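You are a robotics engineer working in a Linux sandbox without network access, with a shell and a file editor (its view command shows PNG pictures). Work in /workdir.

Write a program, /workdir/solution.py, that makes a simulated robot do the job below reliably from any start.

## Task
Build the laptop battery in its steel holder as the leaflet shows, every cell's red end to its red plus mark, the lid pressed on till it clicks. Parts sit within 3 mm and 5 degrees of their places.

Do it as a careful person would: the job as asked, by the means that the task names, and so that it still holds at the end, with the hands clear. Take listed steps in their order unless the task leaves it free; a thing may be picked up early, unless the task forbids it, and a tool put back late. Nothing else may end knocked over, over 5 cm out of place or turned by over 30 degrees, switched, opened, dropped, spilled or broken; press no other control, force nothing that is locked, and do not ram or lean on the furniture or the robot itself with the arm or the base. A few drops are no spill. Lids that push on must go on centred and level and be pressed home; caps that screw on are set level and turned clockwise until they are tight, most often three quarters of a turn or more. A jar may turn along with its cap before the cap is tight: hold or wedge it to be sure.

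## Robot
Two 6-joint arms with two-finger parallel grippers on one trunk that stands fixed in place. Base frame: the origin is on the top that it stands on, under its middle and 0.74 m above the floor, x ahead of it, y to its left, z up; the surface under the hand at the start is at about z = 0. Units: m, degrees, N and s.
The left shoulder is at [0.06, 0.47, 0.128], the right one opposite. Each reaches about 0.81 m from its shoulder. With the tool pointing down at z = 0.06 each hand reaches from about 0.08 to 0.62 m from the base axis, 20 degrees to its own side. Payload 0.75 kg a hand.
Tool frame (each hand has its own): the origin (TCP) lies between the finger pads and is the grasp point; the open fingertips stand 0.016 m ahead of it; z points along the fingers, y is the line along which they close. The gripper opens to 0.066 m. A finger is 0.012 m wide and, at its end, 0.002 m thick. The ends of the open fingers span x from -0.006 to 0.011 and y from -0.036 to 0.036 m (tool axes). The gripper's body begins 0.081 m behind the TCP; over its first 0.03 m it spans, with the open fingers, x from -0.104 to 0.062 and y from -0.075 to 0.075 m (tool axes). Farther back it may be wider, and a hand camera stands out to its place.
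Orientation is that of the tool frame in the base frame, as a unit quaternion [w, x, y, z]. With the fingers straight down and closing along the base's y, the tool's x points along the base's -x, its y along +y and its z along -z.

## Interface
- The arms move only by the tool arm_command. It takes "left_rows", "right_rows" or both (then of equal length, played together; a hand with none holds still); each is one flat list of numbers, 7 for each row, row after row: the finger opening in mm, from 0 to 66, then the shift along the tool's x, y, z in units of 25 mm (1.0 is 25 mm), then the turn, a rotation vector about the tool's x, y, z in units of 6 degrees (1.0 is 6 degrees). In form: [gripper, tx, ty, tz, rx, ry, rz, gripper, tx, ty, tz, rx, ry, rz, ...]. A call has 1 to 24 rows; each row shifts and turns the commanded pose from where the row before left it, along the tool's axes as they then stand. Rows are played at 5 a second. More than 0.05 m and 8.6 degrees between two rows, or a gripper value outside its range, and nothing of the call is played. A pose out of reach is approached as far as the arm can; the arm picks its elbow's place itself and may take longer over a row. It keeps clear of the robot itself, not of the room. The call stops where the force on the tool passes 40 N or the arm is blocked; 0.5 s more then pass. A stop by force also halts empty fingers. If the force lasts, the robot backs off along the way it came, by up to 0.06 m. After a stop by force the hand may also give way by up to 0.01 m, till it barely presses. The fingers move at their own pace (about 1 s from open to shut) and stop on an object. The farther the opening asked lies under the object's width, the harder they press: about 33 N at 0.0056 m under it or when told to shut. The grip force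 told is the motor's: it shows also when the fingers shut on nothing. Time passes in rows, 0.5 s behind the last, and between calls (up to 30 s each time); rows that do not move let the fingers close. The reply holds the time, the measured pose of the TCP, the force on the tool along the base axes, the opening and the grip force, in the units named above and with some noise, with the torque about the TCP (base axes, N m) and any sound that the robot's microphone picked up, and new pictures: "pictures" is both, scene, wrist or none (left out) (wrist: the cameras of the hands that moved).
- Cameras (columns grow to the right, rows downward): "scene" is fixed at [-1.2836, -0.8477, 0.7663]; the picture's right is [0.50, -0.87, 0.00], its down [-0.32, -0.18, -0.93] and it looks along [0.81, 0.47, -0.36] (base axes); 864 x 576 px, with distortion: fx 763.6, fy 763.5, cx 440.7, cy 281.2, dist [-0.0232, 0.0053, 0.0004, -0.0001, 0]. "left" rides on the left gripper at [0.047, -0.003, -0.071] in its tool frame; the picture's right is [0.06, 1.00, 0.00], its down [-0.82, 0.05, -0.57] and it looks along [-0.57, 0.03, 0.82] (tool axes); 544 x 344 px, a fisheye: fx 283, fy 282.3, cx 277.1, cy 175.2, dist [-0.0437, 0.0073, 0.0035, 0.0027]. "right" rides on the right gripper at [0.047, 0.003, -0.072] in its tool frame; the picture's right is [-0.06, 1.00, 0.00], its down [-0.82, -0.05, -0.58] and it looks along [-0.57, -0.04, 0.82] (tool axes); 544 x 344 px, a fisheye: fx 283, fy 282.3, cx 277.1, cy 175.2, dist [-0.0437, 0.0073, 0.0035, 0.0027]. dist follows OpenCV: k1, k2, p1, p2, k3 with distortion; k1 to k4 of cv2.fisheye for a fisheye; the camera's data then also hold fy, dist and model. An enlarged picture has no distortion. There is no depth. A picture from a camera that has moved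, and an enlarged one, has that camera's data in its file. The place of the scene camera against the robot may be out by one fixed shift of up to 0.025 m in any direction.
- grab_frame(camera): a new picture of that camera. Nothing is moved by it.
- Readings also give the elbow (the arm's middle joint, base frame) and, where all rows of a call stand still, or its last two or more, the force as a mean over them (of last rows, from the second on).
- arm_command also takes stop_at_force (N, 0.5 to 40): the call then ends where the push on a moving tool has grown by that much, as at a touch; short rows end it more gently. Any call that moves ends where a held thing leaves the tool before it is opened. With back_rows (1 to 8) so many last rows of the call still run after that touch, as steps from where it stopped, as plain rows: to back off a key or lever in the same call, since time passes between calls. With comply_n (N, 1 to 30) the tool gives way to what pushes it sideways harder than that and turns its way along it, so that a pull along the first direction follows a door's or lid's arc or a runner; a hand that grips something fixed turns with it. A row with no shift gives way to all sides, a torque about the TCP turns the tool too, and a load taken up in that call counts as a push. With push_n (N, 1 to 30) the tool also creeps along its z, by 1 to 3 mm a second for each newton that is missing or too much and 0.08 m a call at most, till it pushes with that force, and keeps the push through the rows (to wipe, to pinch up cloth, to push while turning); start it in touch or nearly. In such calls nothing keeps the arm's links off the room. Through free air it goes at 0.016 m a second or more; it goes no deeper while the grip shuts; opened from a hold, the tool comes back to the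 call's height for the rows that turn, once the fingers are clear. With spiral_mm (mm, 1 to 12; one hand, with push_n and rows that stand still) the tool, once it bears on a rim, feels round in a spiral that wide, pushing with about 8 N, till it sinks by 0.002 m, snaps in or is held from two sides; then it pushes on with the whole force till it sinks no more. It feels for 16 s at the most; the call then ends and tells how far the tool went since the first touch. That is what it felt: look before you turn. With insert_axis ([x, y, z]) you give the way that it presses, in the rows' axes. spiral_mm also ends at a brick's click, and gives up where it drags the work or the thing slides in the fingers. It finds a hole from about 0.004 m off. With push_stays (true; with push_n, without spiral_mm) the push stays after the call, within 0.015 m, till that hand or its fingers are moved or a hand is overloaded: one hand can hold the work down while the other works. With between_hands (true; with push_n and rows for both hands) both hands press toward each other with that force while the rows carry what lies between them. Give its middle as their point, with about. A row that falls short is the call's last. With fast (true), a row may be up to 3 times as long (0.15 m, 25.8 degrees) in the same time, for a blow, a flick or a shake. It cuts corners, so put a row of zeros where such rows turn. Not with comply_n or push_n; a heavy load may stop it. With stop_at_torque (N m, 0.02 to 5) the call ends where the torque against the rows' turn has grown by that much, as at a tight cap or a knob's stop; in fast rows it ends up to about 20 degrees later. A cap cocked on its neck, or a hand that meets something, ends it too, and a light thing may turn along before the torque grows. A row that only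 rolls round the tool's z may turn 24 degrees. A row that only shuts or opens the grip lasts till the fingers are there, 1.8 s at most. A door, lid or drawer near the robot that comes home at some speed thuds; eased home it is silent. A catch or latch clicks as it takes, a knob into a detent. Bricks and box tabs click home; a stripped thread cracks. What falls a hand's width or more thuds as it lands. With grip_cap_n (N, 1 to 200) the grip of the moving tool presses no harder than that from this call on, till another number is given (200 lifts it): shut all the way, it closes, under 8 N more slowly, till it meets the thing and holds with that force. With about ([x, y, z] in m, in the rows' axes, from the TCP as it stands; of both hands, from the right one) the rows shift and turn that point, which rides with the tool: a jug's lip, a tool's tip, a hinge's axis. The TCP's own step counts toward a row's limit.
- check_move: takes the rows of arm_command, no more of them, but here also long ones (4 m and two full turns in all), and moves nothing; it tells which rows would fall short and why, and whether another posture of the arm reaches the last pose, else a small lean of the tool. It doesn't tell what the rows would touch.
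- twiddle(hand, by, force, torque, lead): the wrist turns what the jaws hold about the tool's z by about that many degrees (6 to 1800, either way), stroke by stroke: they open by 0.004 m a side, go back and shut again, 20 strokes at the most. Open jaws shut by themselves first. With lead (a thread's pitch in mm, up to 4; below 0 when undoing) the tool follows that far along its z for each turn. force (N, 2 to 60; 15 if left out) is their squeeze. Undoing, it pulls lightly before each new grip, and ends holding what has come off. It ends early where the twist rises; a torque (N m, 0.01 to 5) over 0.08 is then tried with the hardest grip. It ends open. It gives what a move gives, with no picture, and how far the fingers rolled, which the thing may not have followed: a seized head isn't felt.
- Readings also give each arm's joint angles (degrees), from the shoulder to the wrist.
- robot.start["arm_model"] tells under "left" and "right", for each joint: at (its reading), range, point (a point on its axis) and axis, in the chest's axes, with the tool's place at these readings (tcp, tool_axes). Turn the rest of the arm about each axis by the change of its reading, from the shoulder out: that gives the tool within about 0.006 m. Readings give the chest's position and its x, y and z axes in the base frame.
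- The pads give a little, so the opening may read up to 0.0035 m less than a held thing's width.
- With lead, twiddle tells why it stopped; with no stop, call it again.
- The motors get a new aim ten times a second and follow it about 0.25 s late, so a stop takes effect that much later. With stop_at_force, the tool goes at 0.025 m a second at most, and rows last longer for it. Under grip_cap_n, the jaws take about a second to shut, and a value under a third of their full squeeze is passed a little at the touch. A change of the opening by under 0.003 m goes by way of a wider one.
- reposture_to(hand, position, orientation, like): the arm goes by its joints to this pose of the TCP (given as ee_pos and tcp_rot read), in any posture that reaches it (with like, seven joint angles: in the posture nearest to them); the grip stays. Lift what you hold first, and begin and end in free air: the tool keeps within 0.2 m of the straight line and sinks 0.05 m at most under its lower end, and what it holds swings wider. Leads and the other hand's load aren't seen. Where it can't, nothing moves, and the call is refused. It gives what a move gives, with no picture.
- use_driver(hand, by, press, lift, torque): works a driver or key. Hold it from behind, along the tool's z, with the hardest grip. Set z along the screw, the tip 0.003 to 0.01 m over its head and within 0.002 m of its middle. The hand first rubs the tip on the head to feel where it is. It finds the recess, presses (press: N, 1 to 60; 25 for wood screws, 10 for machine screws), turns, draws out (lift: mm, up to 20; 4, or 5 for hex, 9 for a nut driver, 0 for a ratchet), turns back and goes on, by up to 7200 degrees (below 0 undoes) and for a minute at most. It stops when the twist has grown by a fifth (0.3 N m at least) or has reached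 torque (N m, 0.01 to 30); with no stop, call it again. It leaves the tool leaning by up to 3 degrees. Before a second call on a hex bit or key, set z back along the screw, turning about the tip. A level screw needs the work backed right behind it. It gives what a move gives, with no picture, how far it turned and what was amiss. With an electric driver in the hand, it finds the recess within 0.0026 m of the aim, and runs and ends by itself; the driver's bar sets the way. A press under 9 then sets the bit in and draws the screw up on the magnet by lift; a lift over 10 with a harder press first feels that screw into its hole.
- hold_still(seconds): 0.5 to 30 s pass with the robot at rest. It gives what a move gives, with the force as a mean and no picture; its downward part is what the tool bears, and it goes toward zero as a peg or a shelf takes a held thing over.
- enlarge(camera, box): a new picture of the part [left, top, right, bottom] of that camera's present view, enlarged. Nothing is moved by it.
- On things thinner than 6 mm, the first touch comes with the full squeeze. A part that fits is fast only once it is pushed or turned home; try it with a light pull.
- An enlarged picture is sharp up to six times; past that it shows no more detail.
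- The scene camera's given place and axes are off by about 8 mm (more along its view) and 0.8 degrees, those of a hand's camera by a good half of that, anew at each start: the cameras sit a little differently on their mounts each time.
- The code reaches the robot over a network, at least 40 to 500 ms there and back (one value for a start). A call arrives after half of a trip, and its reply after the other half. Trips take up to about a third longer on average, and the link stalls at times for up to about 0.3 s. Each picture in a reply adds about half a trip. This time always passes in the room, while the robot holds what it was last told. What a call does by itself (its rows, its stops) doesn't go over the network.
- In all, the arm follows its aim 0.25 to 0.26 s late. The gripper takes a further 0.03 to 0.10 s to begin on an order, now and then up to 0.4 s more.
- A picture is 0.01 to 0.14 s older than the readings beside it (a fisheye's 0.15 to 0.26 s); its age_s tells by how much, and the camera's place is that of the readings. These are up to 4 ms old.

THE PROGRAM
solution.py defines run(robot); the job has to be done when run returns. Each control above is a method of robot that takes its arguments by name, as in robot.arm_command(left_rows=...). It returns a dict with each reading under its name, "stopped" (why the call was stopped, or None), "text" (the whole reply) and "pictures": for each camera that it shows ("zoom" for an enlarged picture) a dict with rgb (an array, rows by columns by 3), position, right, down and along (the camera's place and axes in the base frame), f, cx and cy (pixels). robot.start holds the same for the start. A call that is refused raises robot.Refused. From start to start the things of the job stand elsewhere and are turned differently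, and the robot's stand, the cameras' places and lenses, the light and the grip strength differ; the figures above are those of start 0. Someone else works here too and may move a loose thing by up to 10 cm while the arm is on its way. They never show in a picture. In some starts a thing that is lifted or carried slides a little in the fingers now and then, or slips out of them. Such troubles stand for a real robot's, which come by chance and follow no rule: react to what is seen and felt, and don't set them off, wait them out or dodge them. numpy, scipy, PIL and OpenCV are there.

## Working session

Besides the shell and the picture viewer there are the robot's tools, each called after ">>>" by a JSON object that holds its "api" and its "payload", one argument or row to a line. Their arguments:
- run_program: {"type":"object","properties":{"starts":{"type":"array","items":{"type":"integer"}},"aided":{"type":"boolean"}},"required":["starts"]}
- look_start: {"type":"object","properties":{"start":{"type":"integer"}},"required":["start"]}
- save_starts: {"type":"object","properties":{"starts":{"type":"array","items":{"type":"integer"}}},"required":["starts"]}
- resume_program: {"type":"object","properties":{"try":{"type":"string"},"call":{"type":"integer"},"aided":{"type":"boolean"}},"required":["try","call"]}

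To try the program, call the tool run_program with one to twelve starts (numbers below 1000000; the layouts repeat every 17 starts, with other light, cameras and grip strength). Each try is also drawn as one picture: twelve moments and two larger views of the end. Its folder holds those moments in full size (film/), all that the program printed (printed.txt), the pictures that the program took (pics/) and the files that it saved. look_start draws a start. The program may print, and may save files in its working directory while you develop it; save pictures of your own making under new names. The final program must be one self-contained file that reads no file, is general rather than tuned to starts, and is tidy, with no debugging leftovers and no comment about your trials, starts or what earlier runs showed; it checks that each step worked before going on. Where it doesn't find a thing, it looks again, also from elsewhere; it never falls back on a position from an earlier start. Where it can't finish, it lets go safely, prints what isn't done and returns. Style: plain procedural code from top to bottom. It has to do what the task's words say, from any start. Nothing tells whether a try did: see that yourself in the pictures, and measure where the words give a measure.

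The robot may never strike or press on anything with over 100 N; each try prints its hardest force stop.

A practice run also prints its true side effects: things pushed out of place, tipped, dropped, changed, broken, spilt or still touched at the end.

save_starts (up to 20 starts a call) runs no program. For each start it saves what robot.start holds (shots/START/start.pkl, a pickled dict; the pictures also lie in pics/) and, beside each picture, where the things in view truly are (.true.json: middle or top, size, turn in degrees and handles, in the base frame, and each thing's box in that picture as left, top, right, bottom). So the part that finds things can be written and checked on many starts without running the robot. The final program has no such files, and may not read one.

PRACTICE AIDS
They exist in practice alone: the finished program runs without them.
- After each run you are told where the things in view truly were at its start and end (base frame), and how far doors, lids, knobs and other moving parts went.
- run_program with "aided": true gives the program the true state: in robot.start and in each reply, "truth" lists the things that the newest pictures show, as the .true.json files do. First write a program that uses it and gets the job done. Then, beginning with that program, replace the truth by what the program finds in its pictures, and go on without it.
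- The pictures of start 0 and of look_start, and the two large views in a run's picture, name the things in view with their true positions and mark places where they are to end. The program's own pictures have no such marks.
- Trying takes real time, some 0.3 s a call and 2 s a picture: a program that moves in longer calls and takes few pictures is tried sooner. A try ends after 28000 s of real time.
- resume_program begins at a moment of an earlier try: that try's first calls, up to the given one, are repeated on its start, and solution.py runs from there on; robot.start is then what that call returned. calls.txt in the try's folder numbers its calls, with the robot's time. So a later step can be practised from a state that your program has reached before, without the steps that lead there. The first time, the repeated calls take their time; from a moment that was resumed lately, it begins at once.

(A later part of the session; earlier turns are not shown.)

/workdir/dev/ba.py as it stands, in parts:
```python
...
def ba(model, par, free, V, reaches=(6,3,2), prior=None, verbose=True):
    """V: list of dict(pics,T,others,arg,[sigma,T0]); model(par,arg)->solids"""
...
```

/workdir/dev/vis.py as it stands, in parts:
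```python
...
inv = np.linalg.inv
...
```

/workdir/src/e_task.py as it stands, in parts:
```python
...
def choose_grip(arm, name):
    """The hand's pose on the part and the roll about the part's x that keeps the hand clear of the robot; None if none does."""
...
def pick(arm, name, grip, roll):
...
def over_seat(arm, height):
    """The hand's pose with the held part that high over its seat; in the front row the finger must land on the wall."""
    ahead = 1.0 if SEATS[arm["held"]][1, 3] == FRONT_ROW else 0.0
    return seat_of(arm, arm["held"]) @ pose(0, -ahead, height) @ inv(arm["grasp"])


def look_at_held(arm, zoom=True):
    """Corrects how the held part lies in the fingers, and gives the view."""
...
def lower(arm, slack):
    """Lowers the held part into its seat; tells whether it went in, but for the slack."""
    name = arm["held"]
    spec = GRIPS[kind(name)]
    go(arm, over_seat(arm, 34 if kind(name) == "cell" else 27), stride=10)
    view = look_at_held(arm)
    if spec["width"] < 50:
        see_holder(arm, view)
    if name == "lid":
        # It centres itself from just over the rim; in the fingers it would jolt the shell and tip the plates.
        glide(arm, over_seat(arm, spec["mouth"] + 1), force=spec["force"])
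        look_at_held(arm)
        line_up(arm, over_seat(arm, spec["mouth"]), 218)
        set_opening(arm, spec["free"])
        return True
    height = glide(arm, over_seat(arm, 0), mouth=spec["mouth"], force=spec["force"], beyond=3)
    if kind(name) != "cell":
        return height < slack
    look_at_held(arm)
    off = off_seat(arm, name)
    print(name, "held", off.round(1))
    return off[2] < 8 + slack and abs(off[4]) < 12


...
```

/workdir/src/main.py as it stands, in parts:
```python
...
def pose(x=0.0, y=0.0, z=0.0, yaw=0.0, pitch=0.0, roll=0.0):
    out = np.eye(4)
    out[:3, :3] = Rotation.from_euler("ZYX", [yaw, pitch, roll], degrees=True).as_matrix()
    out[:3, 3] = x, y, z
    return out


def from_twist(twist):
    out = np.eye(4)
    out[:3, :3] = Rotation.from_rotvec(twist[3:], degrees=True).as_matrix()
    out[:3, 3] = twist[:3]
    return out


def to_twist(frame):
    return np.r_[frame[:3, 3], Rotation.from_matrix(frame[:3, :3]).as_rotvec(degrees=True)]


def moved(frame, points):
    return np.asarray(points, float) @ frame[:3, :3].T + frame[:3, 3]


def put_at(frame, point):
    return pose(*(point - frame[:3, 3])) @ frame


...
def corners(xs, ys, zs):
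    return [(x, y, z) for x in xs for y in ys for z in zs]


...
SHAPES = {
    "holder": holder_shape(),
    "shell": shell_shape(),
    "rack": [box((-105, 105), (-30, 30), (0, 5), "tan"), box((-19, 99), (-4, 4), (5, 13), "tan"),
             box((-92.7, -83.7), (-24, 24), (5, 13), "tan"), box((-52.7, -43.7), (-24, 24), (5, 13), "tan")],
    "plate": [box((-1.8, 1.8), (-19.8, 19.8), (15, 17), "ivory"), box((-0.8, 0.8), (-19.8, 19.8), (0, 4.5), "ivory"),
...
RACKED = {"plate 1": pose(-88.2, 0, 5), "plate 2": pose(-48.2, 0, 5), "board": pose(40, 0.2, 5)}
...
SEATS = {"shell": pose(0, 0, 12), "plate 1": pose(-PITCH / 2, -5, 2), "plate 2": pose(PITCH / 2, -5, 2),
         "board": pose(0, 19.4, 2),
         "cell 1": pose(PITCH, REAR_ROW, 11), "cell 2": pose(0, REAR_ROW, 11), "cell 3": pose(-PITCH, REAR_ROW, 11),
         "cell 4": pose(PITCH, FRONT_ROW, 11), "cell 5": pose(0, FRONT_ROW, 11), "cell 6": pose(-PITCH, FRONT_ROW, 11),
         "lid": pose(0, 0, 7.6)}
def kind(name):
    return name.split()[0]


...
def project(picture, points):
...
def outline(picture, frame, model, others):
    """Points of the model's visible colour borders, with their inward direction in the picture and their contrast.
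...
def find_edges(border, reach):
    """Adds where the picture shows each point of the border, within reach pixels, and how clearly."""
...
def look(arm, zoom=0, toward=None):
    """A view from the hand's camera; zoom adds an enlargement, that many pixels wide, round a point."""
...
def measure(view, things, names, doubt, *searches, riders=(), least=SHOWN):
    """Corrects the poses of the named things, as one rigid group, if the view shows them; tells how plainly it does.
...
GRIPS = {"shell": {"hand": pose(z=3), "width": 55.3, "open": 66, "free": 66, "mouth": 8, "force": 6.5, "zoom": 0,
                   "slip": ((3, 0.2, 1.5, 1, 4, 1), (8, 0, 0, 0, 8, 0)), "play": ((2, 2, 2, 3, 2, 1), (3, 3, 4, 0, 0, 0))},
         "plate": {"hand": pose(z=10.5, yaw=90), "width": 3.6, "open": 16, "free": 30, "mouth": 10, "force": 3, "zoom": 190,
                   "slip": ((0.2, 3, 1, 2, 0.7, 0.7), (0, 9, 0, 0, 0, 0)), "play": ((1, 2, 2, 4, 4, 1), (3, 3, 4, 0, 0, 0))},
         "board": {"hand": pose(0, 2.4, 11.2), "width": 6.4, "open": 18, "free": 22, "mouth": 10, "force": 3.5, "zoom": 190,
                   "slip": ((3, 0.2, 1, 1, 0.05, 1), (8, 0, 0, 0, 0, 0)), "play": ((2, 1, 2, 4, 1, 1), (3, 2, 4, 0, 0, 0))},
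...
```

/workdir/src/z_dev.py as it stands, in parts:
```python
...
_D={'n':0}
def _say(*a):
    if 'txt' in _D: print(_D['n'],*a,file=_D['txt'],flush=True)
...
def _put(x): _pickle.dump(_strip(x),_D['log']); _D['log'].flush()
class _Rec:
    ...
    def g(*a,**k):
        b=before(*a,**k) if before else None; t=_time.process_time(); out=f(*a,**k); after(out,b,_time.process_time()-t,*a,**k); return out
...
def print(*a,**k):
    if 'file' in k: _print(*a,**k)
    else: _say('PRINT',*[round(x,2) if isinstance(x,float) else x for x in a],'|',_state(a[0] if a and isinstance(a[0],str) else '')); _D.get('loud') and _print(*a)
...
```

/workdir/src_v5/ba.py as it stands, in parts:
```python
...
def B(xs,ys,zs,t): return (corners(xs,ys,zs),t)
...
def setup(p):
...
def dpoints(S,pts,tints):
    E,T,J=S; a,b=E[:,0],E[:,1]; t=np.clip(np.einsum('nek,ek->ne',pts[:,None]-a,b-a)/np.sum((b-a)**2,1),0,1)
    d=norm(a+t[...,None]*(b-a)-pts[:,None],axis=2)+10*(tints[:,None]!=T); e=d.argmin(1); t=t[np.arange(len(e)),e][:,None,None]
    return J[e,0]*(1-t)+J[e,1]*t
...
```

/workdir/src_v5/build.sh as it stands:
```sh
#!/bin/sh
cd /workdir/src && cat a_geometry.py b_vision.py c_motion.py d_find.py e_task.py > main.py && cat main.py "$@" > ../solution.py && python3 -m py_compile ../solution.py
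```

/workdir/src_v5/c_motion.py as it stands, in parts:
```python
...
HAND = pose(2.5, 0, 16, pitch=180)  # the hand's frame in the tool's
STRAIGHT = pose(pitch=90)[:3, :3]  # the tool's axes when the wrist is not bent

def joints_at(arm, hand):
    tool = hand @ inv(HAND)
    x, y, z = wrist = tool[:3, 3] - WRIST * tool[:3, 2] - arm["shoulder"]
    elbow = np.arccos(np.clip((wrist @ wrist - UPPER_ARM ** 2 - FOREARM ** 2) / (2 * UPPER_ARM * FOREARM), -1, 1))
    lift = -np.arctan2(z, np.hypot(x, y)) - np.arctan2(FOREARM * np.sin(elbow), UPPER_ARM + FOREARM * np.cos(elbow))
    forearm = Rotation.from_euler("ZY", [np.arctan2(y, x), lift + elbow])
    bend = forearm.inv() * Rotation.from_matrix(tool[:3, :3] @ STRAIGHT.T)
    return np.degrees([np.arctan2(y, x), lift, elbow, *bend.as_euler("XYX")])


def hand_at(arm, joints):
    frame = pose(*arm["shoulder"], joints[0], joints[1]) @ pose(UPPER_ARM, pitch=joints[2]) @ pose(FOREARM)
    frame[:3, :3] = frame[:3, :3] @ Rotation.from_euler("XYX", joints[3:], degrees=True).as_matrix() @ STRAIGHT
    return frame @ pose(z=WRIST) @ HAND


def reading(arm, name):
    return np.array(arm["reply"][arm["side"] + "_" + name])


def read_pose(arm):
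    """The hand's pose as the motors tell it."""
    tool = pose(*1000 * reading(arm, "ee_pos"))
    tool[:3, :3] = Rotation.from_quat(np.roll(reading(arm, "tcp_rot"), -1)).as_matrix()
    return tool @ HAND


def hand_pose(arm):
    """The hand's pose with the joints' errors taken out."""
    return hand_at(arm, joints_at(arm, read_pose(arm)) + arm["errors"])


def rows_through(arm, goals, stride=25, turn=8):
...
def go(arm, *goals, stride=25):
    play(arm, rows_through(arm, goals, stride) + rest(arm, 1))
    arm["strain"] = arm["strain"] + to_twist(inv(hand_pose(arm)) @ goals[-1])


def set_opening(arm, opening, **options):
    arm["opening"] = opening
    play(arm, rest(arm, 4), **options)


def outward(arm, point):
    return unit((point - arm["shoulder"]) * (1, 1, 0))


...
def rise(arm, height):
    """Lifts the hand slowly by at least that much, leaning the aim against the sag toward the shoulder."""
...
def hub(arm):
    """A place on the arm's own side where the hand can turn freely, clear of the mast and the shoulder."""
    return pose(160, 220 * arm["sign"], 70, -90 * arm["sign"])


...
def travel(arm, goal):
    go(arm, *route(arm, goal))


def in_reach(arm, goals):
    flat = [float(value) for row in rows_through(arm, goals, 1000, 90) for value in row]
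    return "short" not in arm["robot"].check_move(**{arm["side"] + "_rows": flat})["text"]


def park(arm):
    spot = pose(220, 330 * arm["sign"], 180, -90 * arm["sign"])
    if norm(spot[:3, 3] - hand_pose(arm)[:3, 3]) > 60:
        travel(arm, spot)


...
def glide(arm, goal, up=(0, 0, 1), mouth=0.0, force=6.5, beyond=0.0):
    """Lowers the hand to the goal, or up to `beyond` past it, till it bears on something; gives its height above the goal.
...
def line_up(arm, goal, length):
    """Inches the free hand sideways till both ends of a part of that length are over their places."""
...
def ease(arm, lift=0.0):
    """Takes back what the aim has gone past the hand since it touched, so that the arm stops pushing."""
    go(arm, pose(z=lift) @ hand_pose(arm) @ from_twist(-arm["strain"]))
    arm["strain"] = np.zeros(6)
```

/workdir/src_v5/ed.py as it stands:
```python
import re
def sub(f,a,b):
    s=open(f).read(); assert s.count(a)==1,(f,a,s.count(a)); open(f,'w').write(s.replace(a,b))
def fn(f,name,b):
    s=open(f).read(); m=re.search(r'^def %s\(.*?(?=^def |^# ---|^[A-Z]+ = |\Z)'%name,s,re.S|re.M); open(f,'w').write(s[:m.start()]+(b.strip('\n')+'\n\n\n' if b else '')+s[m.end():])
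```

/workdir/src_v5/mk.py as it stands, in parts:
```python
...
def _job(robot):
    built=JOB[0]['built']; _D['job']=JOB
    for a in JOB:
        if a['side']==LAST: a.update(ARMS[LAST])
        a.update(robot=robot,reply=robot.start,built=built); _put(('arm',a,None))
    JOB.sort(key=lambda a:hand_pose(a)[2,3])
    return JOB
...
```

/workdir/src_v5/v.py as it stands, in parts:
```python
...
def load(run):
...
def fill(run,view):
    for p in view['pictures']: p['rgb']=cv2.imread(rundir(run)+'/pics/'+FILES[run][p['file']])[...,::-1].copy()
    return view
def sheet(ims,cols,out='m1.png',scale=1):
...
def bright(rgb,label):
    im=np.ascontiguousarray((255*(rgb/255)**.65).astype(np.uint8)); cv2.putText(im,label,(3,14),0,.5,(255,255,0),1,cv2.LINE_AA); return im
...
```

```bash
cd /workdir/src && grep "PRINT lid seated" ../runs/032_*/dev.txt | sed 's/.*start//;s/.dev.txt//' ; cat ld.py; for s in 36 35 37 39 40 43 45; do python3 -W ignore ld.py 32:$s | tail -4 | cut -c1-330; done
```

```text
35:930 PRINT lid seated 1.0 [-1.7 -0.4  1.1  0.6  0.2  0.2] 1.9 | (0,0,z29,t0)
35:964 PRINT lid seated 1.0 [-2.2 -0.9 -0.   0.6  0.1 -0.1] 0.6 | (-1,-0,z28,t0)
36:1024 PRINT lid seated 0.99 [ 1.1 -0.5  1.5 -0.1  0.5  0. ] 2.6 | (2,-1,z30,t1)
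36:1057 PRINT lid seated 0.99 [-1.3 -0.3 -0.  -0.4  0.1 -0. ] 0.4 | (-1,-0,z28,t0)
37:1016 PRINT lid seated 1.0 [-1.1  0.7  1.6  0.1 -0.   0.2] 1.7 | (0,1,z29,t0)
37:1052 PRINT lid seated 1.0 [-0.7  0.1  0.4  0.2 -0.1  0.2] 0.6 | (-0,-0,z28,t0)
39:1273 PRINT lid seated 0.99 [-1.1 -0.5  0.8 -0.2  0.1 -0.1] 1.0 | (-1,0,z29,t0)
39:1310 PRINT lid seated 1.0 [ 0.2 -0.2 -0.3 -0.2  0.  -0. ] -0.1 | (1,-0,z28,t0)
40:926 PRINT lid seated 0.98 [-0.2 -0.   1.3 -0.2  0.2  0.1] 1.7 | (-0,-1,z29,t0)
40:965 PRINT lid seated 0.98 [-0.  -0.   0.  -0.2  0.2  0.1] 0.4 | (-0,-1,z28,t0)
43:909 PRINT lid seated 1.0 [-1.5 -0.5  1.2  0.2 -0.  -0.1] 1.3 | (0,0,z29,t0)
43:944 PRINT lid seated 1.0 [-0.9 -0.8  0.4  0.2 -0.   0.1] 0.6 | (0,0,z28,t0)
45:1047 PRINT lid seated 1.0 [-1.2  0.3  1.4 -0.3  0.1  0.1] 1.7 | (-1,-0,z29,t0)
45:1081 PRINT lid seated 1.0 [-0.7  0.2  0.3 -0.3  0.   0.1] 0.5 | (0,0,z28,t0)
# lid: truth (shell frame) and belief at end of glide, before release, after release
from v import *
import re
for run in sys.argv[1:]:
    L=load(run); C=calls(L); D=open(rundir(run)+'/dev.txt').read().split('\n')
    i=[k for k,l in enumerate(D) if '== pick lid' in l]
    if not i: continue
    D=D[i[-1]:]; g=[int(l.split()[0]) for l in D if ' glide ' in l]; o=[int(l.split()[0]) for l in D if 'opening (66' in l]
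    if len(g)<2 or not o: continue
    print(run,[l.split('lid 1')[1][:38] for l in D if 'measure lid' in l][2:5])
    def st(n):
        T=C[n][2]['truth']; f=lambda w:[x for x in T if w in x['name']]
        s=f('shell')[0]; S=pose(*1000*np.array(s['centre']),s['yaw']); l=f('lid')[0]
        return '%d:(%.1f,%.1f,z%.0f,y%d,t%d) bo%s pl%s'%(n,*moved(inv(S),1000*np.array(l['centre']))[:2],1000*l['centre'][2],(l['yaw']-s['yaw']+90)%180-90,l['tilt'],[x['tilt'] for x in f('board')],[x['tilt'] for x in f('plate')])
    print('   ',st(g[1]),st(o[0]-2),st(o[0]-1),st(o[0]),st(o[0]+1))
32:36 [' 0.90 [-0.9  0.   0.1 -0.4  0.3  0.3] ', ' 0.98 [ 0.  -0.   0.  -0.2 -0.1  0. ] ', ' 0.97 [-0.  -0.  -0.1 -0.2  0.  -0. ] ']
    977:(0.2,-1.0,z35,y0,t1) bo[0] pl[0, 0] 1017:(1.1,-0.8,z33,y0,t1) bo[1] pl[0, 0] 1018:(2.1,-0.7,z34,y0,t2) bo[1] pl[0, 0] 1019:(2.0,0.3,z30,y0,t1) bo[1] pl[0, 0] 1020:(2.0,0.3,z30,y0,t1) bo[1] pl[0, 0]
32:35 [' 1.00 [-0.2  0.   0.7  0.4  0.4 -0. ] ', ' 1.00 [ 0.  -0.  -0.   0.1  0.  -0. ] ', ' 1.00 [ 0.  0.  0.  0. -0.  0.] 0.1s']
    923:(0.8,1.2,z36,y0,t1) bo[0] pl[0, 0] 923:(0.8,1.2,z36,y0,t1) bo[0] pl[0, 0] 924:(0.8,1.2,z35,y0,t1) bo[0] pl[0, 0] 925:(0.0,0.0,z29,y1,t0) bo[0] pl[0, 0] 926:(0.0,0.0,z29,y1,t0) bo[0] pl[0, 0]
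32:37 [' 0.96 [-1.1  0.1  0.1  0.1 -0.1  0. ] ', ' 0.99 [ 0.  -0.   0.1 -0.  -0.   0. ] ', ' 0.99 [-0.  0.  0. -0. -0. -0.] 0.1s']
    1001:(0.7,-1.2,z35,y0,t0) bo[0] pl[0, 0] 1009:(0.7,-1.2,z36,y0,t0) bo[0] pl[0, 0] 1010:(0.7,-1.2,z37,y0,t0) bo[0] pl[0, 0] 1011:(-0.0,-0.0,z29,y0,t0) bo[0] pl[0, 0] 1012:(-0.0,-0.0,z29,y0,t0) bo[0] pl[0, 0]
32:39 [' 0.91 [-0.4 -0.   0.2 -0.1  0.7  0.1] ', ' 1.00 [ 0.  0.  0. -0. -0. -0.] 0.2s', ' 0.99 [-0.  -0.  -0.1 -0.   0.  -0. ] ']
    1258:(1.0,-1.0,z34,y0,t1) bo[1] pl[0, 0] 1266:(1.0,-1.0,z34,y0,t1) bo[1] pl[0, 0] 1267:(1.0,-1.0,z34,y0,t1) bo[1] pl[0, 0] 1268:(-1.0,0.0,z29,y0,t0) bo[1] pl[0, 0] 1269:(-1.0,0.0,z29,y0,t0) bo[1] pl[0, 0]
32:40 [' 0.92 [-0.3 -0.1  0.2  0.2  0.6 -0.2] ', ' 0.99 [ 0. -0.  0. -0. -0. -0.] 0.1s', ' 0.98 [ 0. -0. -0. -0. -0. -0.] 0.1s']
    919:(-1.0,0.1,z36,y0,t0) bo[1] pl[0, 0] 919:(-1.0,0.1,z36,y0,t0) bo[1] pl[0, 0] 920:(0.0,-0.0,z36,y0,t0) bo[1] pl[0, 0] 921:(0.0,-0.0,z29,y0,t0) bo[1] pl[0, 0] 922:(0.0,-0.0,z29,y0,t0) bo[1] pl[0, 0]
32:43 [' 0.99 [-0.8 -0.1  0.5  0.2  0.2  0.1] ', ' 1.00 [ 0.   0.   0.1  0.  -0.   0. ] ', ' 1.00 [-0.  -0.  -0.1 -0.   0.  -0. ] ']
    896:(0.0,0.0,z35,y0,t1) bo[1] pl[0, 0] 902:(0.9,-0.4,z34,y0,t1) bo[1] pl[0, 0] 903:(0.9,-0.4,z33,y0,t1) bo[1] pl[0, 0] 904:(0.0,0.0,z29,y0,t0) bo[1] pl[0, 0] 905:(0.0,0.0,z29,y0,t0) bo[1] pl[0, 0]
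32:45 [' 0.92 [-0.7  0.1 -0.   0.2  0.1 -0. ] ', ' 0.99 [ 0.1 -0.1  0.2 -0.2 -0.1 -0. ] ', ' 1.00 [ 0.  -0.   0.1 -0.1 -0.1 -0. ] ']
    1030:(1.0,0.2,z35,y0,t1) bo[1] pl[0, 0] 1040:(1.2,-0.8,z35,y0,t1) bo[2] pl[0, 0] 1041:(1.2,-0.8,z35,y0,t1) bo[2] pl[0, 0] 1042:(0.0,0.0,z29,y0,t0) bo[2] pl[0, 0] 1043:(0.0,0.0,z29,y0,t0) bo[2] pl[0, 0]
```

```bash
cd /workdir/src && grep -h "PRINT.*seated" ../runs/03[02]_*/dev.txt | sed 's/plate ./plate/;s/cell ./cell/' | awk '{a[$3]=a[$3]" "$5} END{for(k in a) print k,a[k]}' | python3 -c "
import sys
for l in sys.stdin: w=l.split(); print(w[0],len(w)-1,sorted(map(float,w[1:]))[:10])"
cat > ba2.py <<'EOF'
import ba
from ba import *
P0=dict(L=109,W=29.5,H=14,x0=-48.6,x1=22.25,y0=-5.2,y1=4.6)
def raw(p):
    L,W,H=p['L'],p['W'],p['H']
    return {'lid':[(corners((-L,L),(-W,W),(0,H-.3))+corners((-L+.3,L-.3),(-W+.3,W-.3),(H,)),'black'),B((p['x0'],p['x1']),(p['y0'],p['y1']),(H,H+.1),'white')]}
ba.raw=raw
recs=[]
for run in ['32:%d'%s for s in (35,36,37,39,40,43,45)]:
    seen=set()
    for t,k,r in load(run):
        if t=='measure' and k['names']==['lid'] and r>.9 and k['view']['pictures'][0]['file'] not in seen:
            view=fill(run,k['view']); seen.add(view['pictures'][0]['file']); th=k['after']; lens=inv(view['camera'])
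            recs.append(dict(view=view,F=lens@th['lid'],F0=lens@th['lid'],d=k['doubt'][:2],others=view['others']+[(lens@th[n],SHAPES[kind(n)]) for n in th if n in('holder','shell')]))
p=dict(P0); keys=list(p); K=len(keys)
for it in range(8):
    S=setup(p); N=K+6*len(recs); A=np.zeros((N,N)); g=np.zeros(N); tot=[]
    for j,q in enumerate(recs):
        pic=q['view']['pictures'][0]; Fr=q['F']; b=outline(pic,Fr,[(np.eye(4),SHAPES['lid'])],q['others']); find_edges(b,4)
        f=lambda F,pts:np.sum((project(pic,moved(F,pts))-b['edges'])*b['inward'],1)
        r0=f(Fr,b['points']); G=np.transpose([(f(Fr,b['points']+1e-3*e)-r0)/1e-3 for e in np.eye(3)])
        J=np.c_[np.einsum('nk,nkp->np',G,dpoints(S['lid'],b['points'],b['tints'])),np.transpose([(f(Fr@from_twist(1e-3*e),b['points'])-r0)/1e-3 for e in np.eye(6)])]
        w=b['clear']/(1+(r0/1.5)**2)**2; idx=np.r_[:K,K+6*j:K+6*j+6]
        A[np.ix_(idx,idx)]+=J.T@(w[:,None]*J); g[idx]+=J.T@(w*r0); tot.append(np.abs(r0))
    pr=np.r_[[.01,.1,.3,2,2,2,2],np.tile([10,10,10,3,3,3],len(recs))]**-2.
    d=-np.linalg.solve(A+np.diag(pr),g+pr*np.r_[[p[k]-P0[k] for k in keys],np.zeros(6*len(recs))])
    for k,v in zip(keys,d): p[k]+=v
    for q,v in zip(recs,d[K:].reshape(-1,6)): q['F']=q['F']@from_twist(v)
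    if it in(0,7): print(np.mean(np.concatenate(tot)),{k:round(float(v),2) for k,v in p.items()})
for d in set(tuple(q['d']) for q in recs):
    X=np.array([to_twist(inv(q['F0'])@q['F']) for q in recs if tuple(q['d'])==d]); print(d,len(X),X.mean(0),X.std(0))
EOF
python3 -W ignore ba2.py
```

```text
cell 73 [0.89, 0.89, 0.9, 0.9, 0.91, 0.91, 0.92, 0.93, 0.93, 0.93]
board 13 [0.41, 0.81, 0.83, 0.86, 0.87, 0.89, 0.89, 0.89, 0.9, 0.91]
lid 14 [0.98, 0.98, 0.99, 0.99, 0.99, 1.0, 1.0, 1.0, 1.0, 1.0]
plate 28 [0.6, 0.69, 0.69, 0.74, 0.75, 0.78, 0.79, 0.79, 0.81, 0.83]
shell 15 [0.94, 0.96, 0.96, 0.97, 0.97, 0.97, 0.97, 0.97, 0.97, 0.97]
0.20447374518346062 {'L': 109.0, 'W': 29.43, 'H': 14.03, 'x0': -48.7, 'x1': 22.51, 'y0': -5.24, 'y1': 4.65}
0.16924596587606658 {'L': 109.0, 'W': 29.42, 'H': 14.03, 'x0': -48.7, 'x1': 22.53, 'y0': -5.24, 'y1': 4.66}
(8, 8) 16 [ 0.01  0.01 -0.08 -0.09  0.03  0.02] [0.06 0.08 0.41 0.55 0.28 0.04]
(3, 0.2) 21 [-0.16 -0.01  0.15  0.03 -0.1  -0.01] [0.03 0.04 0.05 0.13 0.03 0.02]
(2, 2) 21 [-0.08 -0.    0.2   0.07 -0.11 -0.  ] [0.1  0.03 0.06 0.17 0.02 0.01]
```

```bash
cd /workdir/src && cat > t13.py <<'EOF'
from v import *
R={}
for s in list(range(34,44))+[45]:
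    run='32:%d'%s; L=load(run); cnt=0
    for t,k,r in L:
        if t=='measure' and k['names'][0]=='rack' and len(k['view']['pictures'])>1:
            cnt+=1; fill(run,k['view']); name=k['names'][1]; th=dict(k['after'])
            sc=measure(k['view'],th,[name],(2,1,.5,1,.1,1) if name=='board' else (1,2,.5,.1,1,1),(5,0,0,0,0,0) if name=='board' else (0,5,0,0,0,0),least=0)
            R.setdefault((kind(name),'rack',not(s==38 and cnt>1)),[]).append(round(sc,2))
            if name=='plate 2':
                th=dict(k['after']); th['plate 1']=th['rack']@RACKED['plate 1']; R.setdefault(('plate','rack',False),[]).append(round(measure(k['view'],th,['plate 1'],(1,2,.5,.1,1,1),(0,5,0,0,0,0)),2))
        if t=='measure' and k['names']==['shell'] and k['doubt'][0]==.7 and k['view']['hand'][2,3]>50 and len(k['riders'])<8 and k['view']['others'][0][1][0]['points'][0,1]<-31:
            fill(run,k['view'])
            for name in ('plate 2','board','cell 5'):
                th=dict(k['after']); seat=th['shell']@SEATS[name]
                if list(SEATS).index(name)>len(k['riders'])+1 and len(R.get((kind(name),'seat',False),[]))<3*(s-33):
                    th[name]=seat; R.setdefault((kind(name),'seat',False),[]).append(round(measure(k['view'],th,[name],*GRIPS[kind(name)]['play']),2))
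for k,v in R.items(): print(k,*sorted(v))
EOF
python3 -W ignore t13.py
```

```text
('plate', 'rack', True) 0.63 0.69 0.71 0.71 0.74 0.78 0.78 0.79 0.79 0.81 0.81 0.82 0.84 0.85 0.85 0.85 0.85 0.86 0.88 0.88 0.89
('plate', 'seat', False) 0.07 0.15 0.15 0.15 0.18 0.19 0.19 0.19
('board', 'seat', False) 0.03 0.03 0.03 0.03 0.03 0.03 0.03 0.03 0.03 0.03 0.03 0.03 0.03 0.03 0.03 0.03 0.04 0.04 0.15 0.18 0.23 0.32 0.34
('cell', 'seat', False) 0.03 0.03 0.03 0.03 0.03 0.05 0.05 0.06 0.06 0.08 0.08 0.08 0.08 0.08 0.08 0.09 0.09 0.11 0.12 0.12 0.13 0.13 0.13 0.14 0.14 0.15 0.16 0.17 0.18 0.21 0.24 0.24 0.28 0.28 0.29 0.29
('plate', 'rack', False) 0.3 0.33 0.35 0.35 0.36 0.38 0.39 0.39 0.39 0.39 0.63 0.64 0.66 0.67 0.68
('board', 'rack', True) 0.65 0.74 0.85 0.87 0.88 0.88 0.92 0.93 0.95 0.97
```

```bash
cd /workdir/src && python3 - <<'EOF'
from ed import *
fn('c_motion.py','line_up','')
sub('e_task.py','''        glide(arm, over_seat(arm, spec["mouth"] + 1), force=spec["force"])
        look_at_held(arm)
        line_up(arm, over_seat(arm, spec["mouth"]), 218)
''','''        glide(arm, over_seat(arm, 0), mouth=spec["mouth"] + 1, force=spec["force"], beyond=-spec["mouth"])
''')
EOF
cat > e10.py <<'EOF'
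def _tp(arm,word):
    return [x for x in _D['truth'] if word in x['name']]
def _views(arm,p):
    arm['opening']=66
    for dx,dy,z in ((0,0,120),(50,-30,120),(-40,10,120)):
        travel(arm,pose(max(p[0]+dx,125 if abs(p[1])<170 else 0),p[1]+dy,z,-90*arm['sign'],10)); v=look(arm,280,np.r_[p[:2],0]); _put(('note',dict(view=v,truth=_D['truth'],drop=p,things=dict(arm['things'])),None))
def _run(robot):
    arms=_job(robot); arm=arms[0]; rng=np.random.default_rng(SEED); H=arm['things']['holder']; R=arm['things']['rack']
    spots=[]
    for name in ('plate 1','plate 2','board'):
        try:
            pick(arm,name,*choose_grip(arm,name))
            if rng.random()<.5:
                u=rng.random(); travel(arm,put_at(over_seat(arm,48),u*over_seat(arm,48)[:3,3]+(1-u)*np.r_[hand_pose(arm)[:2,3],70]))
        except RuntimeError as e: _say(e)
        p=hand_pose(arm)[:3,3]; set_opening(arm,20); arm['held']=None; rise(arm,30); _views(arm,p)
    for k in range(12):
        word='board' if k%3==2 else 'plate'
        try:
            travel(arm,pose(200,-150*-arm['sign'],190,-90*arm['sign'],10)); look(arm)
            T=_tp(arm,word); x=T[k%len(T)]; c=1000*np.array(x['centre']); _say('TR',x['name'],c,x['yaw'],x['tilt'],x['size'])
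            yaw=x['yaw']+(90 if word=='plate' else 0); yaw=(yaw+90*arm['sign']+90)%180-90-90*arm['sign']
            g=pose(c[0],c[1],c[2]-2,yaw); arm['opening']=45; travel(arm,pose(z=45)@g); v=look(arm,200,c); _put(('note',dict(view=v,truth=_D['truth'],close=word,things=dict(arm['things'])),None))
            arm['opening']=32; go(arm,pose(z=22)@g); h=glide(arm,g,force=2.5,beyond=4); ease(arm,0); set_opening(arm,0); rise(arm,20); _say('HELD',word,h,reading(arm,'opening'))
            v=look(arm,200,moved(hand_pose(arm),(-15,0,-5))); _put(('note',dict(view=v,truth=_D['truth'],held=word),None))
            u=rng.choice([0,0,rng.random(),rng.random(),1]); p=u*moved(H,(rng.uniform(-40,40),0,70))+(1-u)*moved(R,(rng.uniform(-90,40),0,40 if u==0 else 70))
            travel(arm,pose(*p,rng.choice([0,90])+rng.normal()*15,0,rng.choice([-35,35]))); set_opening(arm,40); rise(arm,30); _views(arm,p)
        except (RuntimeError,robot.Refused,ZeroDivisionError) as e: _say(e); rise(arm,20)
EOF
echo SEED=1 > seed.py; python3 -W ignore mk.py 32:42 108 seed.py e10.py; sed -n 107,110p ../runs/032_start42/calls.txt
```

```text
107 179.5 s arm_command
108 180.5 s arm_command
109 185.7 s arm_command
110 186.7 s arm_command
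```

>>> {"api": "resume_program", "payload": {
  "try": "032_start42",
  "call": 108,
  "aided": true
}}

```text
start 42: the program ran to its end; ended at 904 s after 521 calls; force stops 0; side effects: none; picture: runs/033_start42/film.png
truly, at the start (base frame, m): steel battery holder middle [0.152, 0.014, 0.009], turned -96.0 degrees; lower battery shell middle [-0.014, -0.284, 0.006], turned -90.0 degrees; contact plate middle [0.189, -0.2, 0.014], turned -68.0 degrees; contact plate middle [0.204, -0.237, 0.014], turned -68.0 degrees; protection board middle [0.239, -0.318, 0.013], turned -68.0 degrees; lithium cell middle [0.052, 0.335, 0.014], turned 5.0 degrees; lithium cell middle [0.056, 0.286, 0.014], turned -175.0 degrees; lithium cell middle [0.06, 0.236, 0.014], turned 5.0 degrees; lithium cell middle [0.151, 0.344, 0.014], turned 5.0 degrees; lithium cell middle [0.156, 0.294, 0.014], turned 5.0 degrees; lithium cell middle [0.16, 0.244, 0.014], turned -175.0 degrees; battery lid middle [0.087, -0.284, 0.007], turned -91.0 degrees; slotted parts rack middle [0.222, -0.282, 0.007], turned -68.0 degrees; cell rack middle [0.106, 0.29, 0.004], turned -85.0 degrees; leaflet middle [0.407, -0.081, 0.133], turned -91.0 degrees
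truly, at the end (base frame, m): steel battery holder middle [0.152, 0.014, 0.009], turned -96.0 degrees; lower battery shell middle [0.151, 0.014, 0.018], turned -96.0 degrees; contact plate middle [0.165, 0.043, 0.023], turned -5.0 degrees; contact plate middle [0.246, -0.242, 0.002], turned 1.0 degrees; protection board middle [0.193, -0.127, 0.024], turned -96.0 degrees; lithium cell middle [0.052, 0.335, 0.014], turned 5.0 degrees; lithium cell middle [0.056, 0.286, 0.014], turned -175.0 degrees; lithium cell middle [0.06, 0.236, 0.014], turned 5.0 degrees; lithium cell middle [0.151, 0.344, 0.014], turned 5.0 degrees; lithium cell middle [0.156, 0.294, 0.014], turned 5.0 degrees; lithium cell middle [0.16, 0.244, 0.014], turned -175.0 degrees; battery lid middle [0.065, -0.286, 0.007], turned -84.0 degrees; slotted parts rack middle [0.192, -0.088, 0.02], turned -96.0 degrees; cell rack middle [0.106, 0.29, 0.004], turned -85.0 degrees; leaflet middle [0.432, -0.077, 0.133], turned -86.0 degrees
```

```bash
cd /workdir/src && grep " TR \|HELD\|stopped" ../runs/033_start42/dev.txt | cut -c1-90 | paste - - | head -14; cat > nv.py <<'EOF'
from v import *
def notes(run,key):
    return [k for t,k,r in load(run) if t=='note' and isinstance(k,dict) and key in k]
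if __name__=='__main__':
    run=sys.argv[1]; N=notes(run,sys.argv[2])[::int(sys.argv[3])][:12]
    sheet([bright(fill(run,k['view'])['pictures'][-1]['rgb'],str(i)) for i,k in enumerate(N)],4,scale=.75)
EOF
python3 -W ignore nv.py 33:42 drop 3
```

```text
91 TR contact plate [ 186. -204.   17.] -67.0 9 [0.004, 0.04, 0.017]	115 HELD plate -3.886565729260866 0.0027
132 TR contact plate [ 201. -243.   14.] -67.0 0 [0.004, 0.04, 0.017]	155 HELD plate -3.5710061804339084 0.0027
171 TR protection board [ 235. -322.   13.] -67.0 2 [0.11, 0.006, 0.017]	195 HELD board -5.571814981345753 0.0095
212 TR contact plate [ 245. -242.    2.] 179.0 91 [0.004, 0.04, 0.017]	228 HELD plate 8.287134519151085 0.0
246 TR contact plate [ 255. -283.    2.] -49.0 90 [0.004, 0.04, 0.017]	267 HELD plate -0.8502256565341622 0.016
270 TEXT stopped in row 9 (right hand): the held thing left the tool; the commanded pose i	270 stopped in row 9 (right hand): the held thing left the tool; the commanded pose is now
273 TR protection board [ 164. -231.   15.] -178.0 3 [0.11, 0.006, 0.017]	298 HELD board -3.7638508161479933 0.0095
314 TR contact plate [ 192. -298.    2.] 124.0 90 [0.004, 0.04, 0.017]	329 HELD plate 11.340787682742814 0.0
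346 TR contact plate [ 245. -242.    2.] 159.0 90 [0.004, 0.04, 0.017]	358 HELD plate 14.065487246998153 0.0
374 TR protection board [ 160. -270.   16.] -174.0 2 [0.11, 0.006, 0.017]	397 HELD board -3.8633920583934955 0.0095
413 TR contact plate [ 245. -242.    2.] -18.0 90 [0.004, 0.04, 0.017]	428 HELD plate 7.991589116667516 0.0094
444 TR contact plate [ 193. -298.    2.] -29.0 90 [0.004, 0.04, 0.017]	466 HELD plate -0.6177281986296599 0.016
483 TR protection board [ 242. -342.   15.] -98.0 2 [0.11, 0.006, 0.017]	507 HELD board -4.082458208582526 0.0095
```

View /workdir/pics/m1.png

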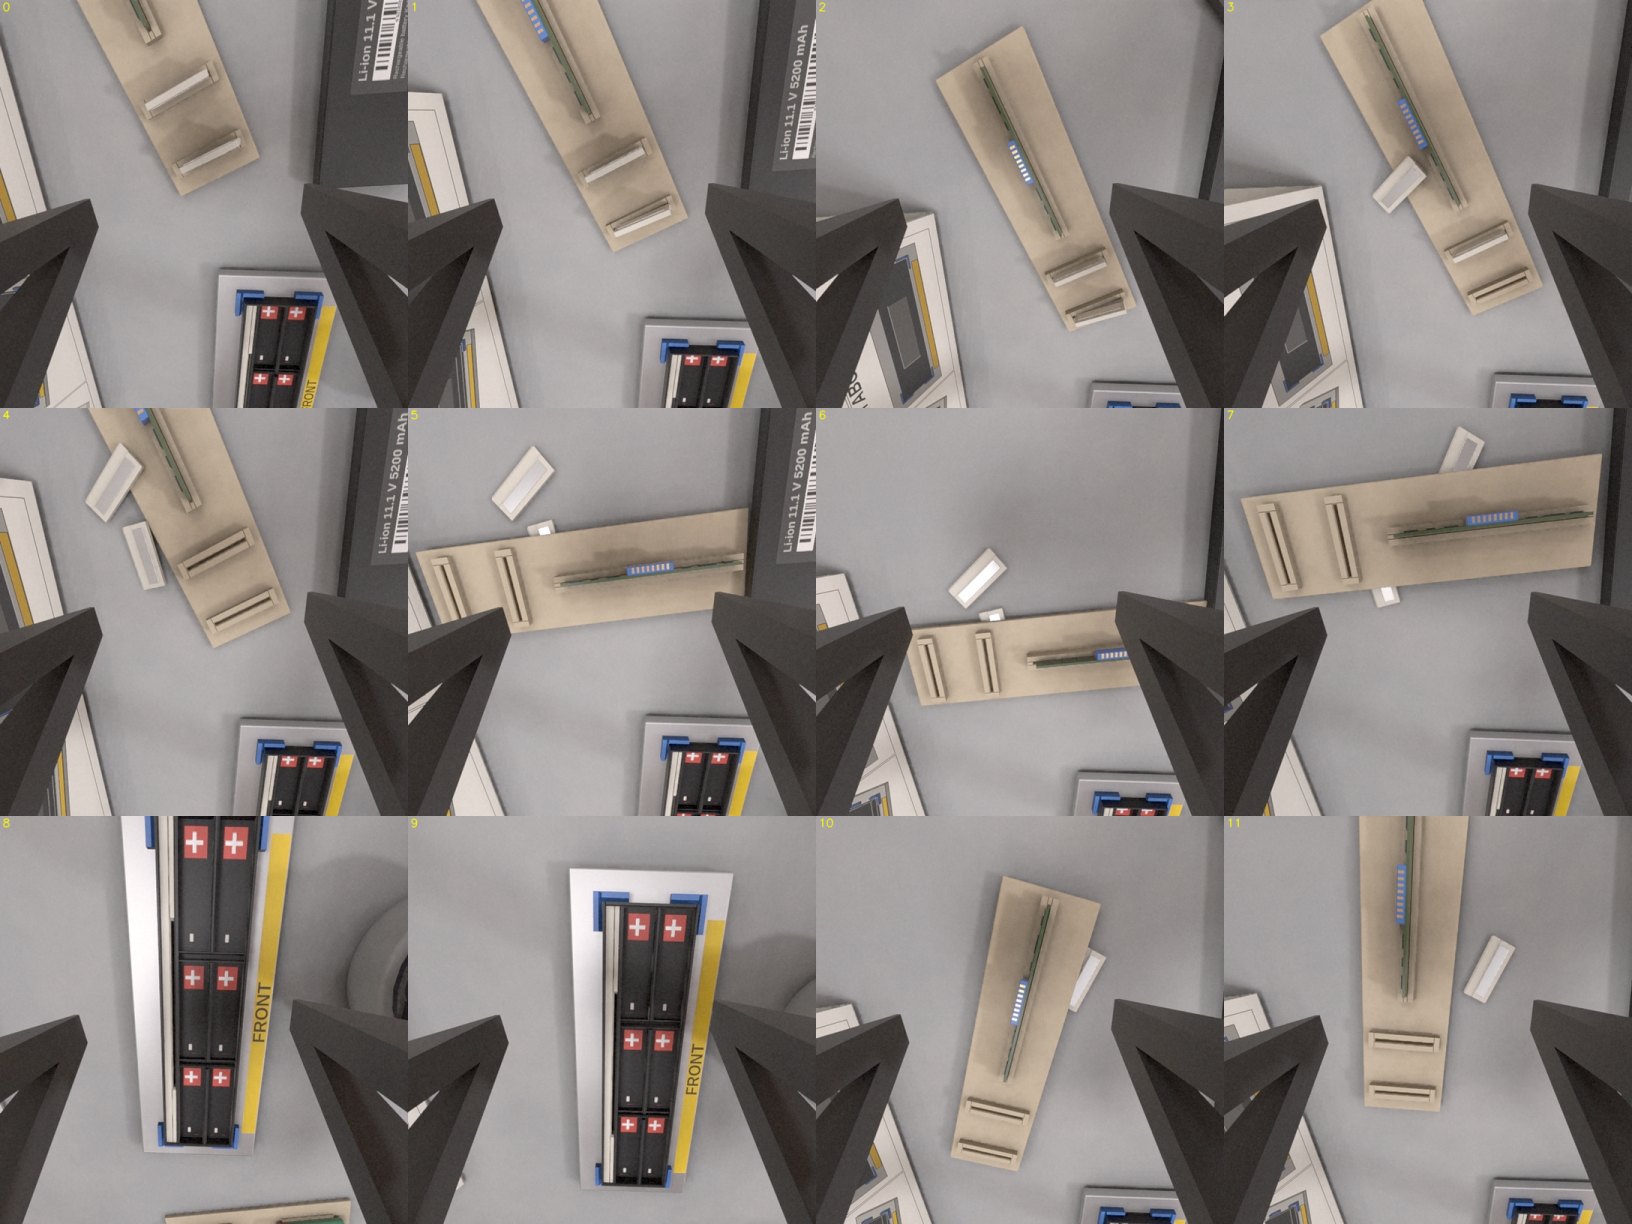

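```bash
cd /workdir/src && python3 - <<'EOF'
from ed import *
sub('c_motion.py' if 'def joints_at' in open('c_motion.py').read() else 'a_geometry.py','''    bend = forearm.inv() * Rotation.from_matrix(tool[:3, :3] @ STRAIGHT.T)
    return np.degrees([np.arctan2(y, x), lift, elbow, *bend.as_euler("XYX")])
''','''    twist, bend, roll = (forearm.inv() * Rotation.from_matrix(tool[:3, :3] @ STRAIGHT.T)).as_euler("XYX")
    if np.cos(twist) < 0:
        twist, bend, roll = twist - np.pi * np.sign(twist), -bend, roll - np.pi * np.sign(roll)
    return np.degrees([np.arctan2(y, x), lift, elbow, twist, bend, roll])
''')
sub('c_motion.py','''def in_reach(''','''def swing(arm, goal):
    """Goes to the goal by the joints, which lets the wrist bend the other way."""
    joints = joints_at(arm, goal) - arm["errors"]
    tool = hand_at(arm, joints) @ inv(HAND)
    arm["reply"] = arm["robot"].reposture_to(hand=arm["side"], position=(tool[:3, 3] / 1000).tolist(), like=np.insert(joints, 2, 0).tolist(),
                                             orientation=np.roll(Rotation.from_matrix(tool[:3, :3]).as_quat(), 1).tolist())
    if arm["reply"]["stopped"]:
        raise RuntimeError(arm["reply"]["stopped"])


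def in_reach(''')
EOF
cat > e11.py <<'EOF'
def _run(robot):
    arms=_job(robot); a,b=arms; 
    a['opening']=17; travel(a,pose(z=80)@hub(a))
    az=np.degrees(np.arctan2(*outward(a,np.array([170,80*a['sign'],0]))[1::-1]))
    for side in (1,-1):
        G=pose(170,80*a['sign'],120,az,-90)@pose(yaw=90*side)
        swing(a,G); _say('J',reading(a,'joint angles'),joints_at(a,read_pose(a)),to_twist(inv(G)@hand_pose(a)),reading(a,'contact_force'))
        a['opening']=17; v=look(a); H=a['things']['holder']; th={'holder':H,'shell':a['things']['shell']}
        measure(v,th,['holder','shell'],(10,10,10,3,3,3),(12,12,12,0,0,0))
        true=H@inv(th['holder'])@v['hand']; _say('ERR',(true-v['hand'])[:3,3],to_twist(inv(v['hand'])@true))
        inb=b['things']['holder']@inv(H)@true
        for yaw in (90,-90):
            b['opening']=18
            T=lambda d,z: pose(*moved(inb,(-d,0,2))+(0,0,z),az+yaw)
            travel(b,T(22,60)); look(b,200,inb[:3,3])
            for d in (22,30,42):
                flat=[float(x) for r in rows_through(b,[T(d,30),T(d,2)],1000,90) for x in r]
                _say('CHK',side,yaw,d,robot.check_move(**{b['side']+'_rows':flat})['text'][:300])
            try:
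                go(b,T(22,26)); glide(b,T(22,2),force=3)
            except RuntimeError as e: _say(e)
            look(b,200,inb[:3,3]); look(a,200,hand_pose(a)[:3,3]); rise(b,50)
        park(b)
    swing(a,pose(z=80)@hub(a)); _say('J',reading(a,'joint angles'))
EOF
python3 -W ignore mk.py 32:42 108 e11.py
```

```text
(no output)
```

>>> {"api": "resume_program", "payload": {
  "try": "032_start42",
  "call": 108,
  "aided": true
}}

```text
start 42: the program ran to its end; ended at 323 s after 98 calls; force stops 0; side effects: none; picture: runs/034_start42/film.png
truly, at the start (base frame, m): steel battery holder middle [0.152, 0.014, 0.009], turned -96.0 degrees; lower battery shell middle [-0.014, -0.284, 0.006], turned -90.0 degrees; contact plate middle [0.189, -0.2, 0.014], turned -68.0 degrees; contact plate middle [0.204, -0.237, 0.014], turned -68.0 degrees; protection board middle [0.239, -0.318, 0.013], turned -68.0 degrees; lithium cell middle [0.052, 0.335, 0.014], turned 5.0 degrees; lithium cell middle [0.056, 0.286, 0.014], turned -175.0 degrees; lithium cell middle [0.06, 0.236, 0.014], turned 5.0 degrees; lithium cell middle [0.151, 0.344, 0.014], turned 5.0 degrees; lithium cell middle [0.156, 0.294, 0.014], turned 5.0 degrees; lithium cell middle [0.16, 0.244, 0.014], turned -175.0 degrees; battery lid middle [0.087, -0.284, 0.007], turned -91.0 degrees; slotted parts rack middle [0.222, -0.282, 0.007], turned -68.0 degrees; cell rack middle [0.106, 0.29, 0.004], turned -85.0 degrees; leaflet middle [0.407, -0.081, 0.133], turned -91.0 degrees
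truly, at the end (base frame, m): steel battery holder middle [0.152, 0.014, 0.009], turned -96.0 degrees; lower battery shell middle [0.151, 0.014, 0.018], turned -95.0 degrees; contact plate middle [0.189, -0.2, 0.014], turned -68.0 degrees; contact plate middle [0.204, -0.237, 0.014], turned -68.0 degrees; protection board middle [0.239, -0.318, 0.013], turned -68.0 degrees; lithium cell middle [0.052, 0.335, 0.014], turned 5.0 degrees; lithium cell middle [0.056, 0.286, 0.014], turned -175.0 degrees; lithium cell middle [0.06, 0.236, 0.014], turned 5.0 degrees; lithium cell middle [0.151, 0.344, 0.014], turned 5.0 degrees; lithium cell middle [0.156, 0.294, 0.014], turned 5.0 degrees; lithium cell middle [0.16, 0.244, 0.014], turned -175.0 degrees; battery lid middle [0.087, -0.284, 0.007], turned -91.0 degrees; slotted parts rack middle [0.222, -0.282, 0.007], turned -68.0 degrees; cell rack middle [0.106, 0.29, 0.004], turned -85.0 degrees; leaflet middle [0.407, -0.081, 0.133], turned -91.0 degrees
```

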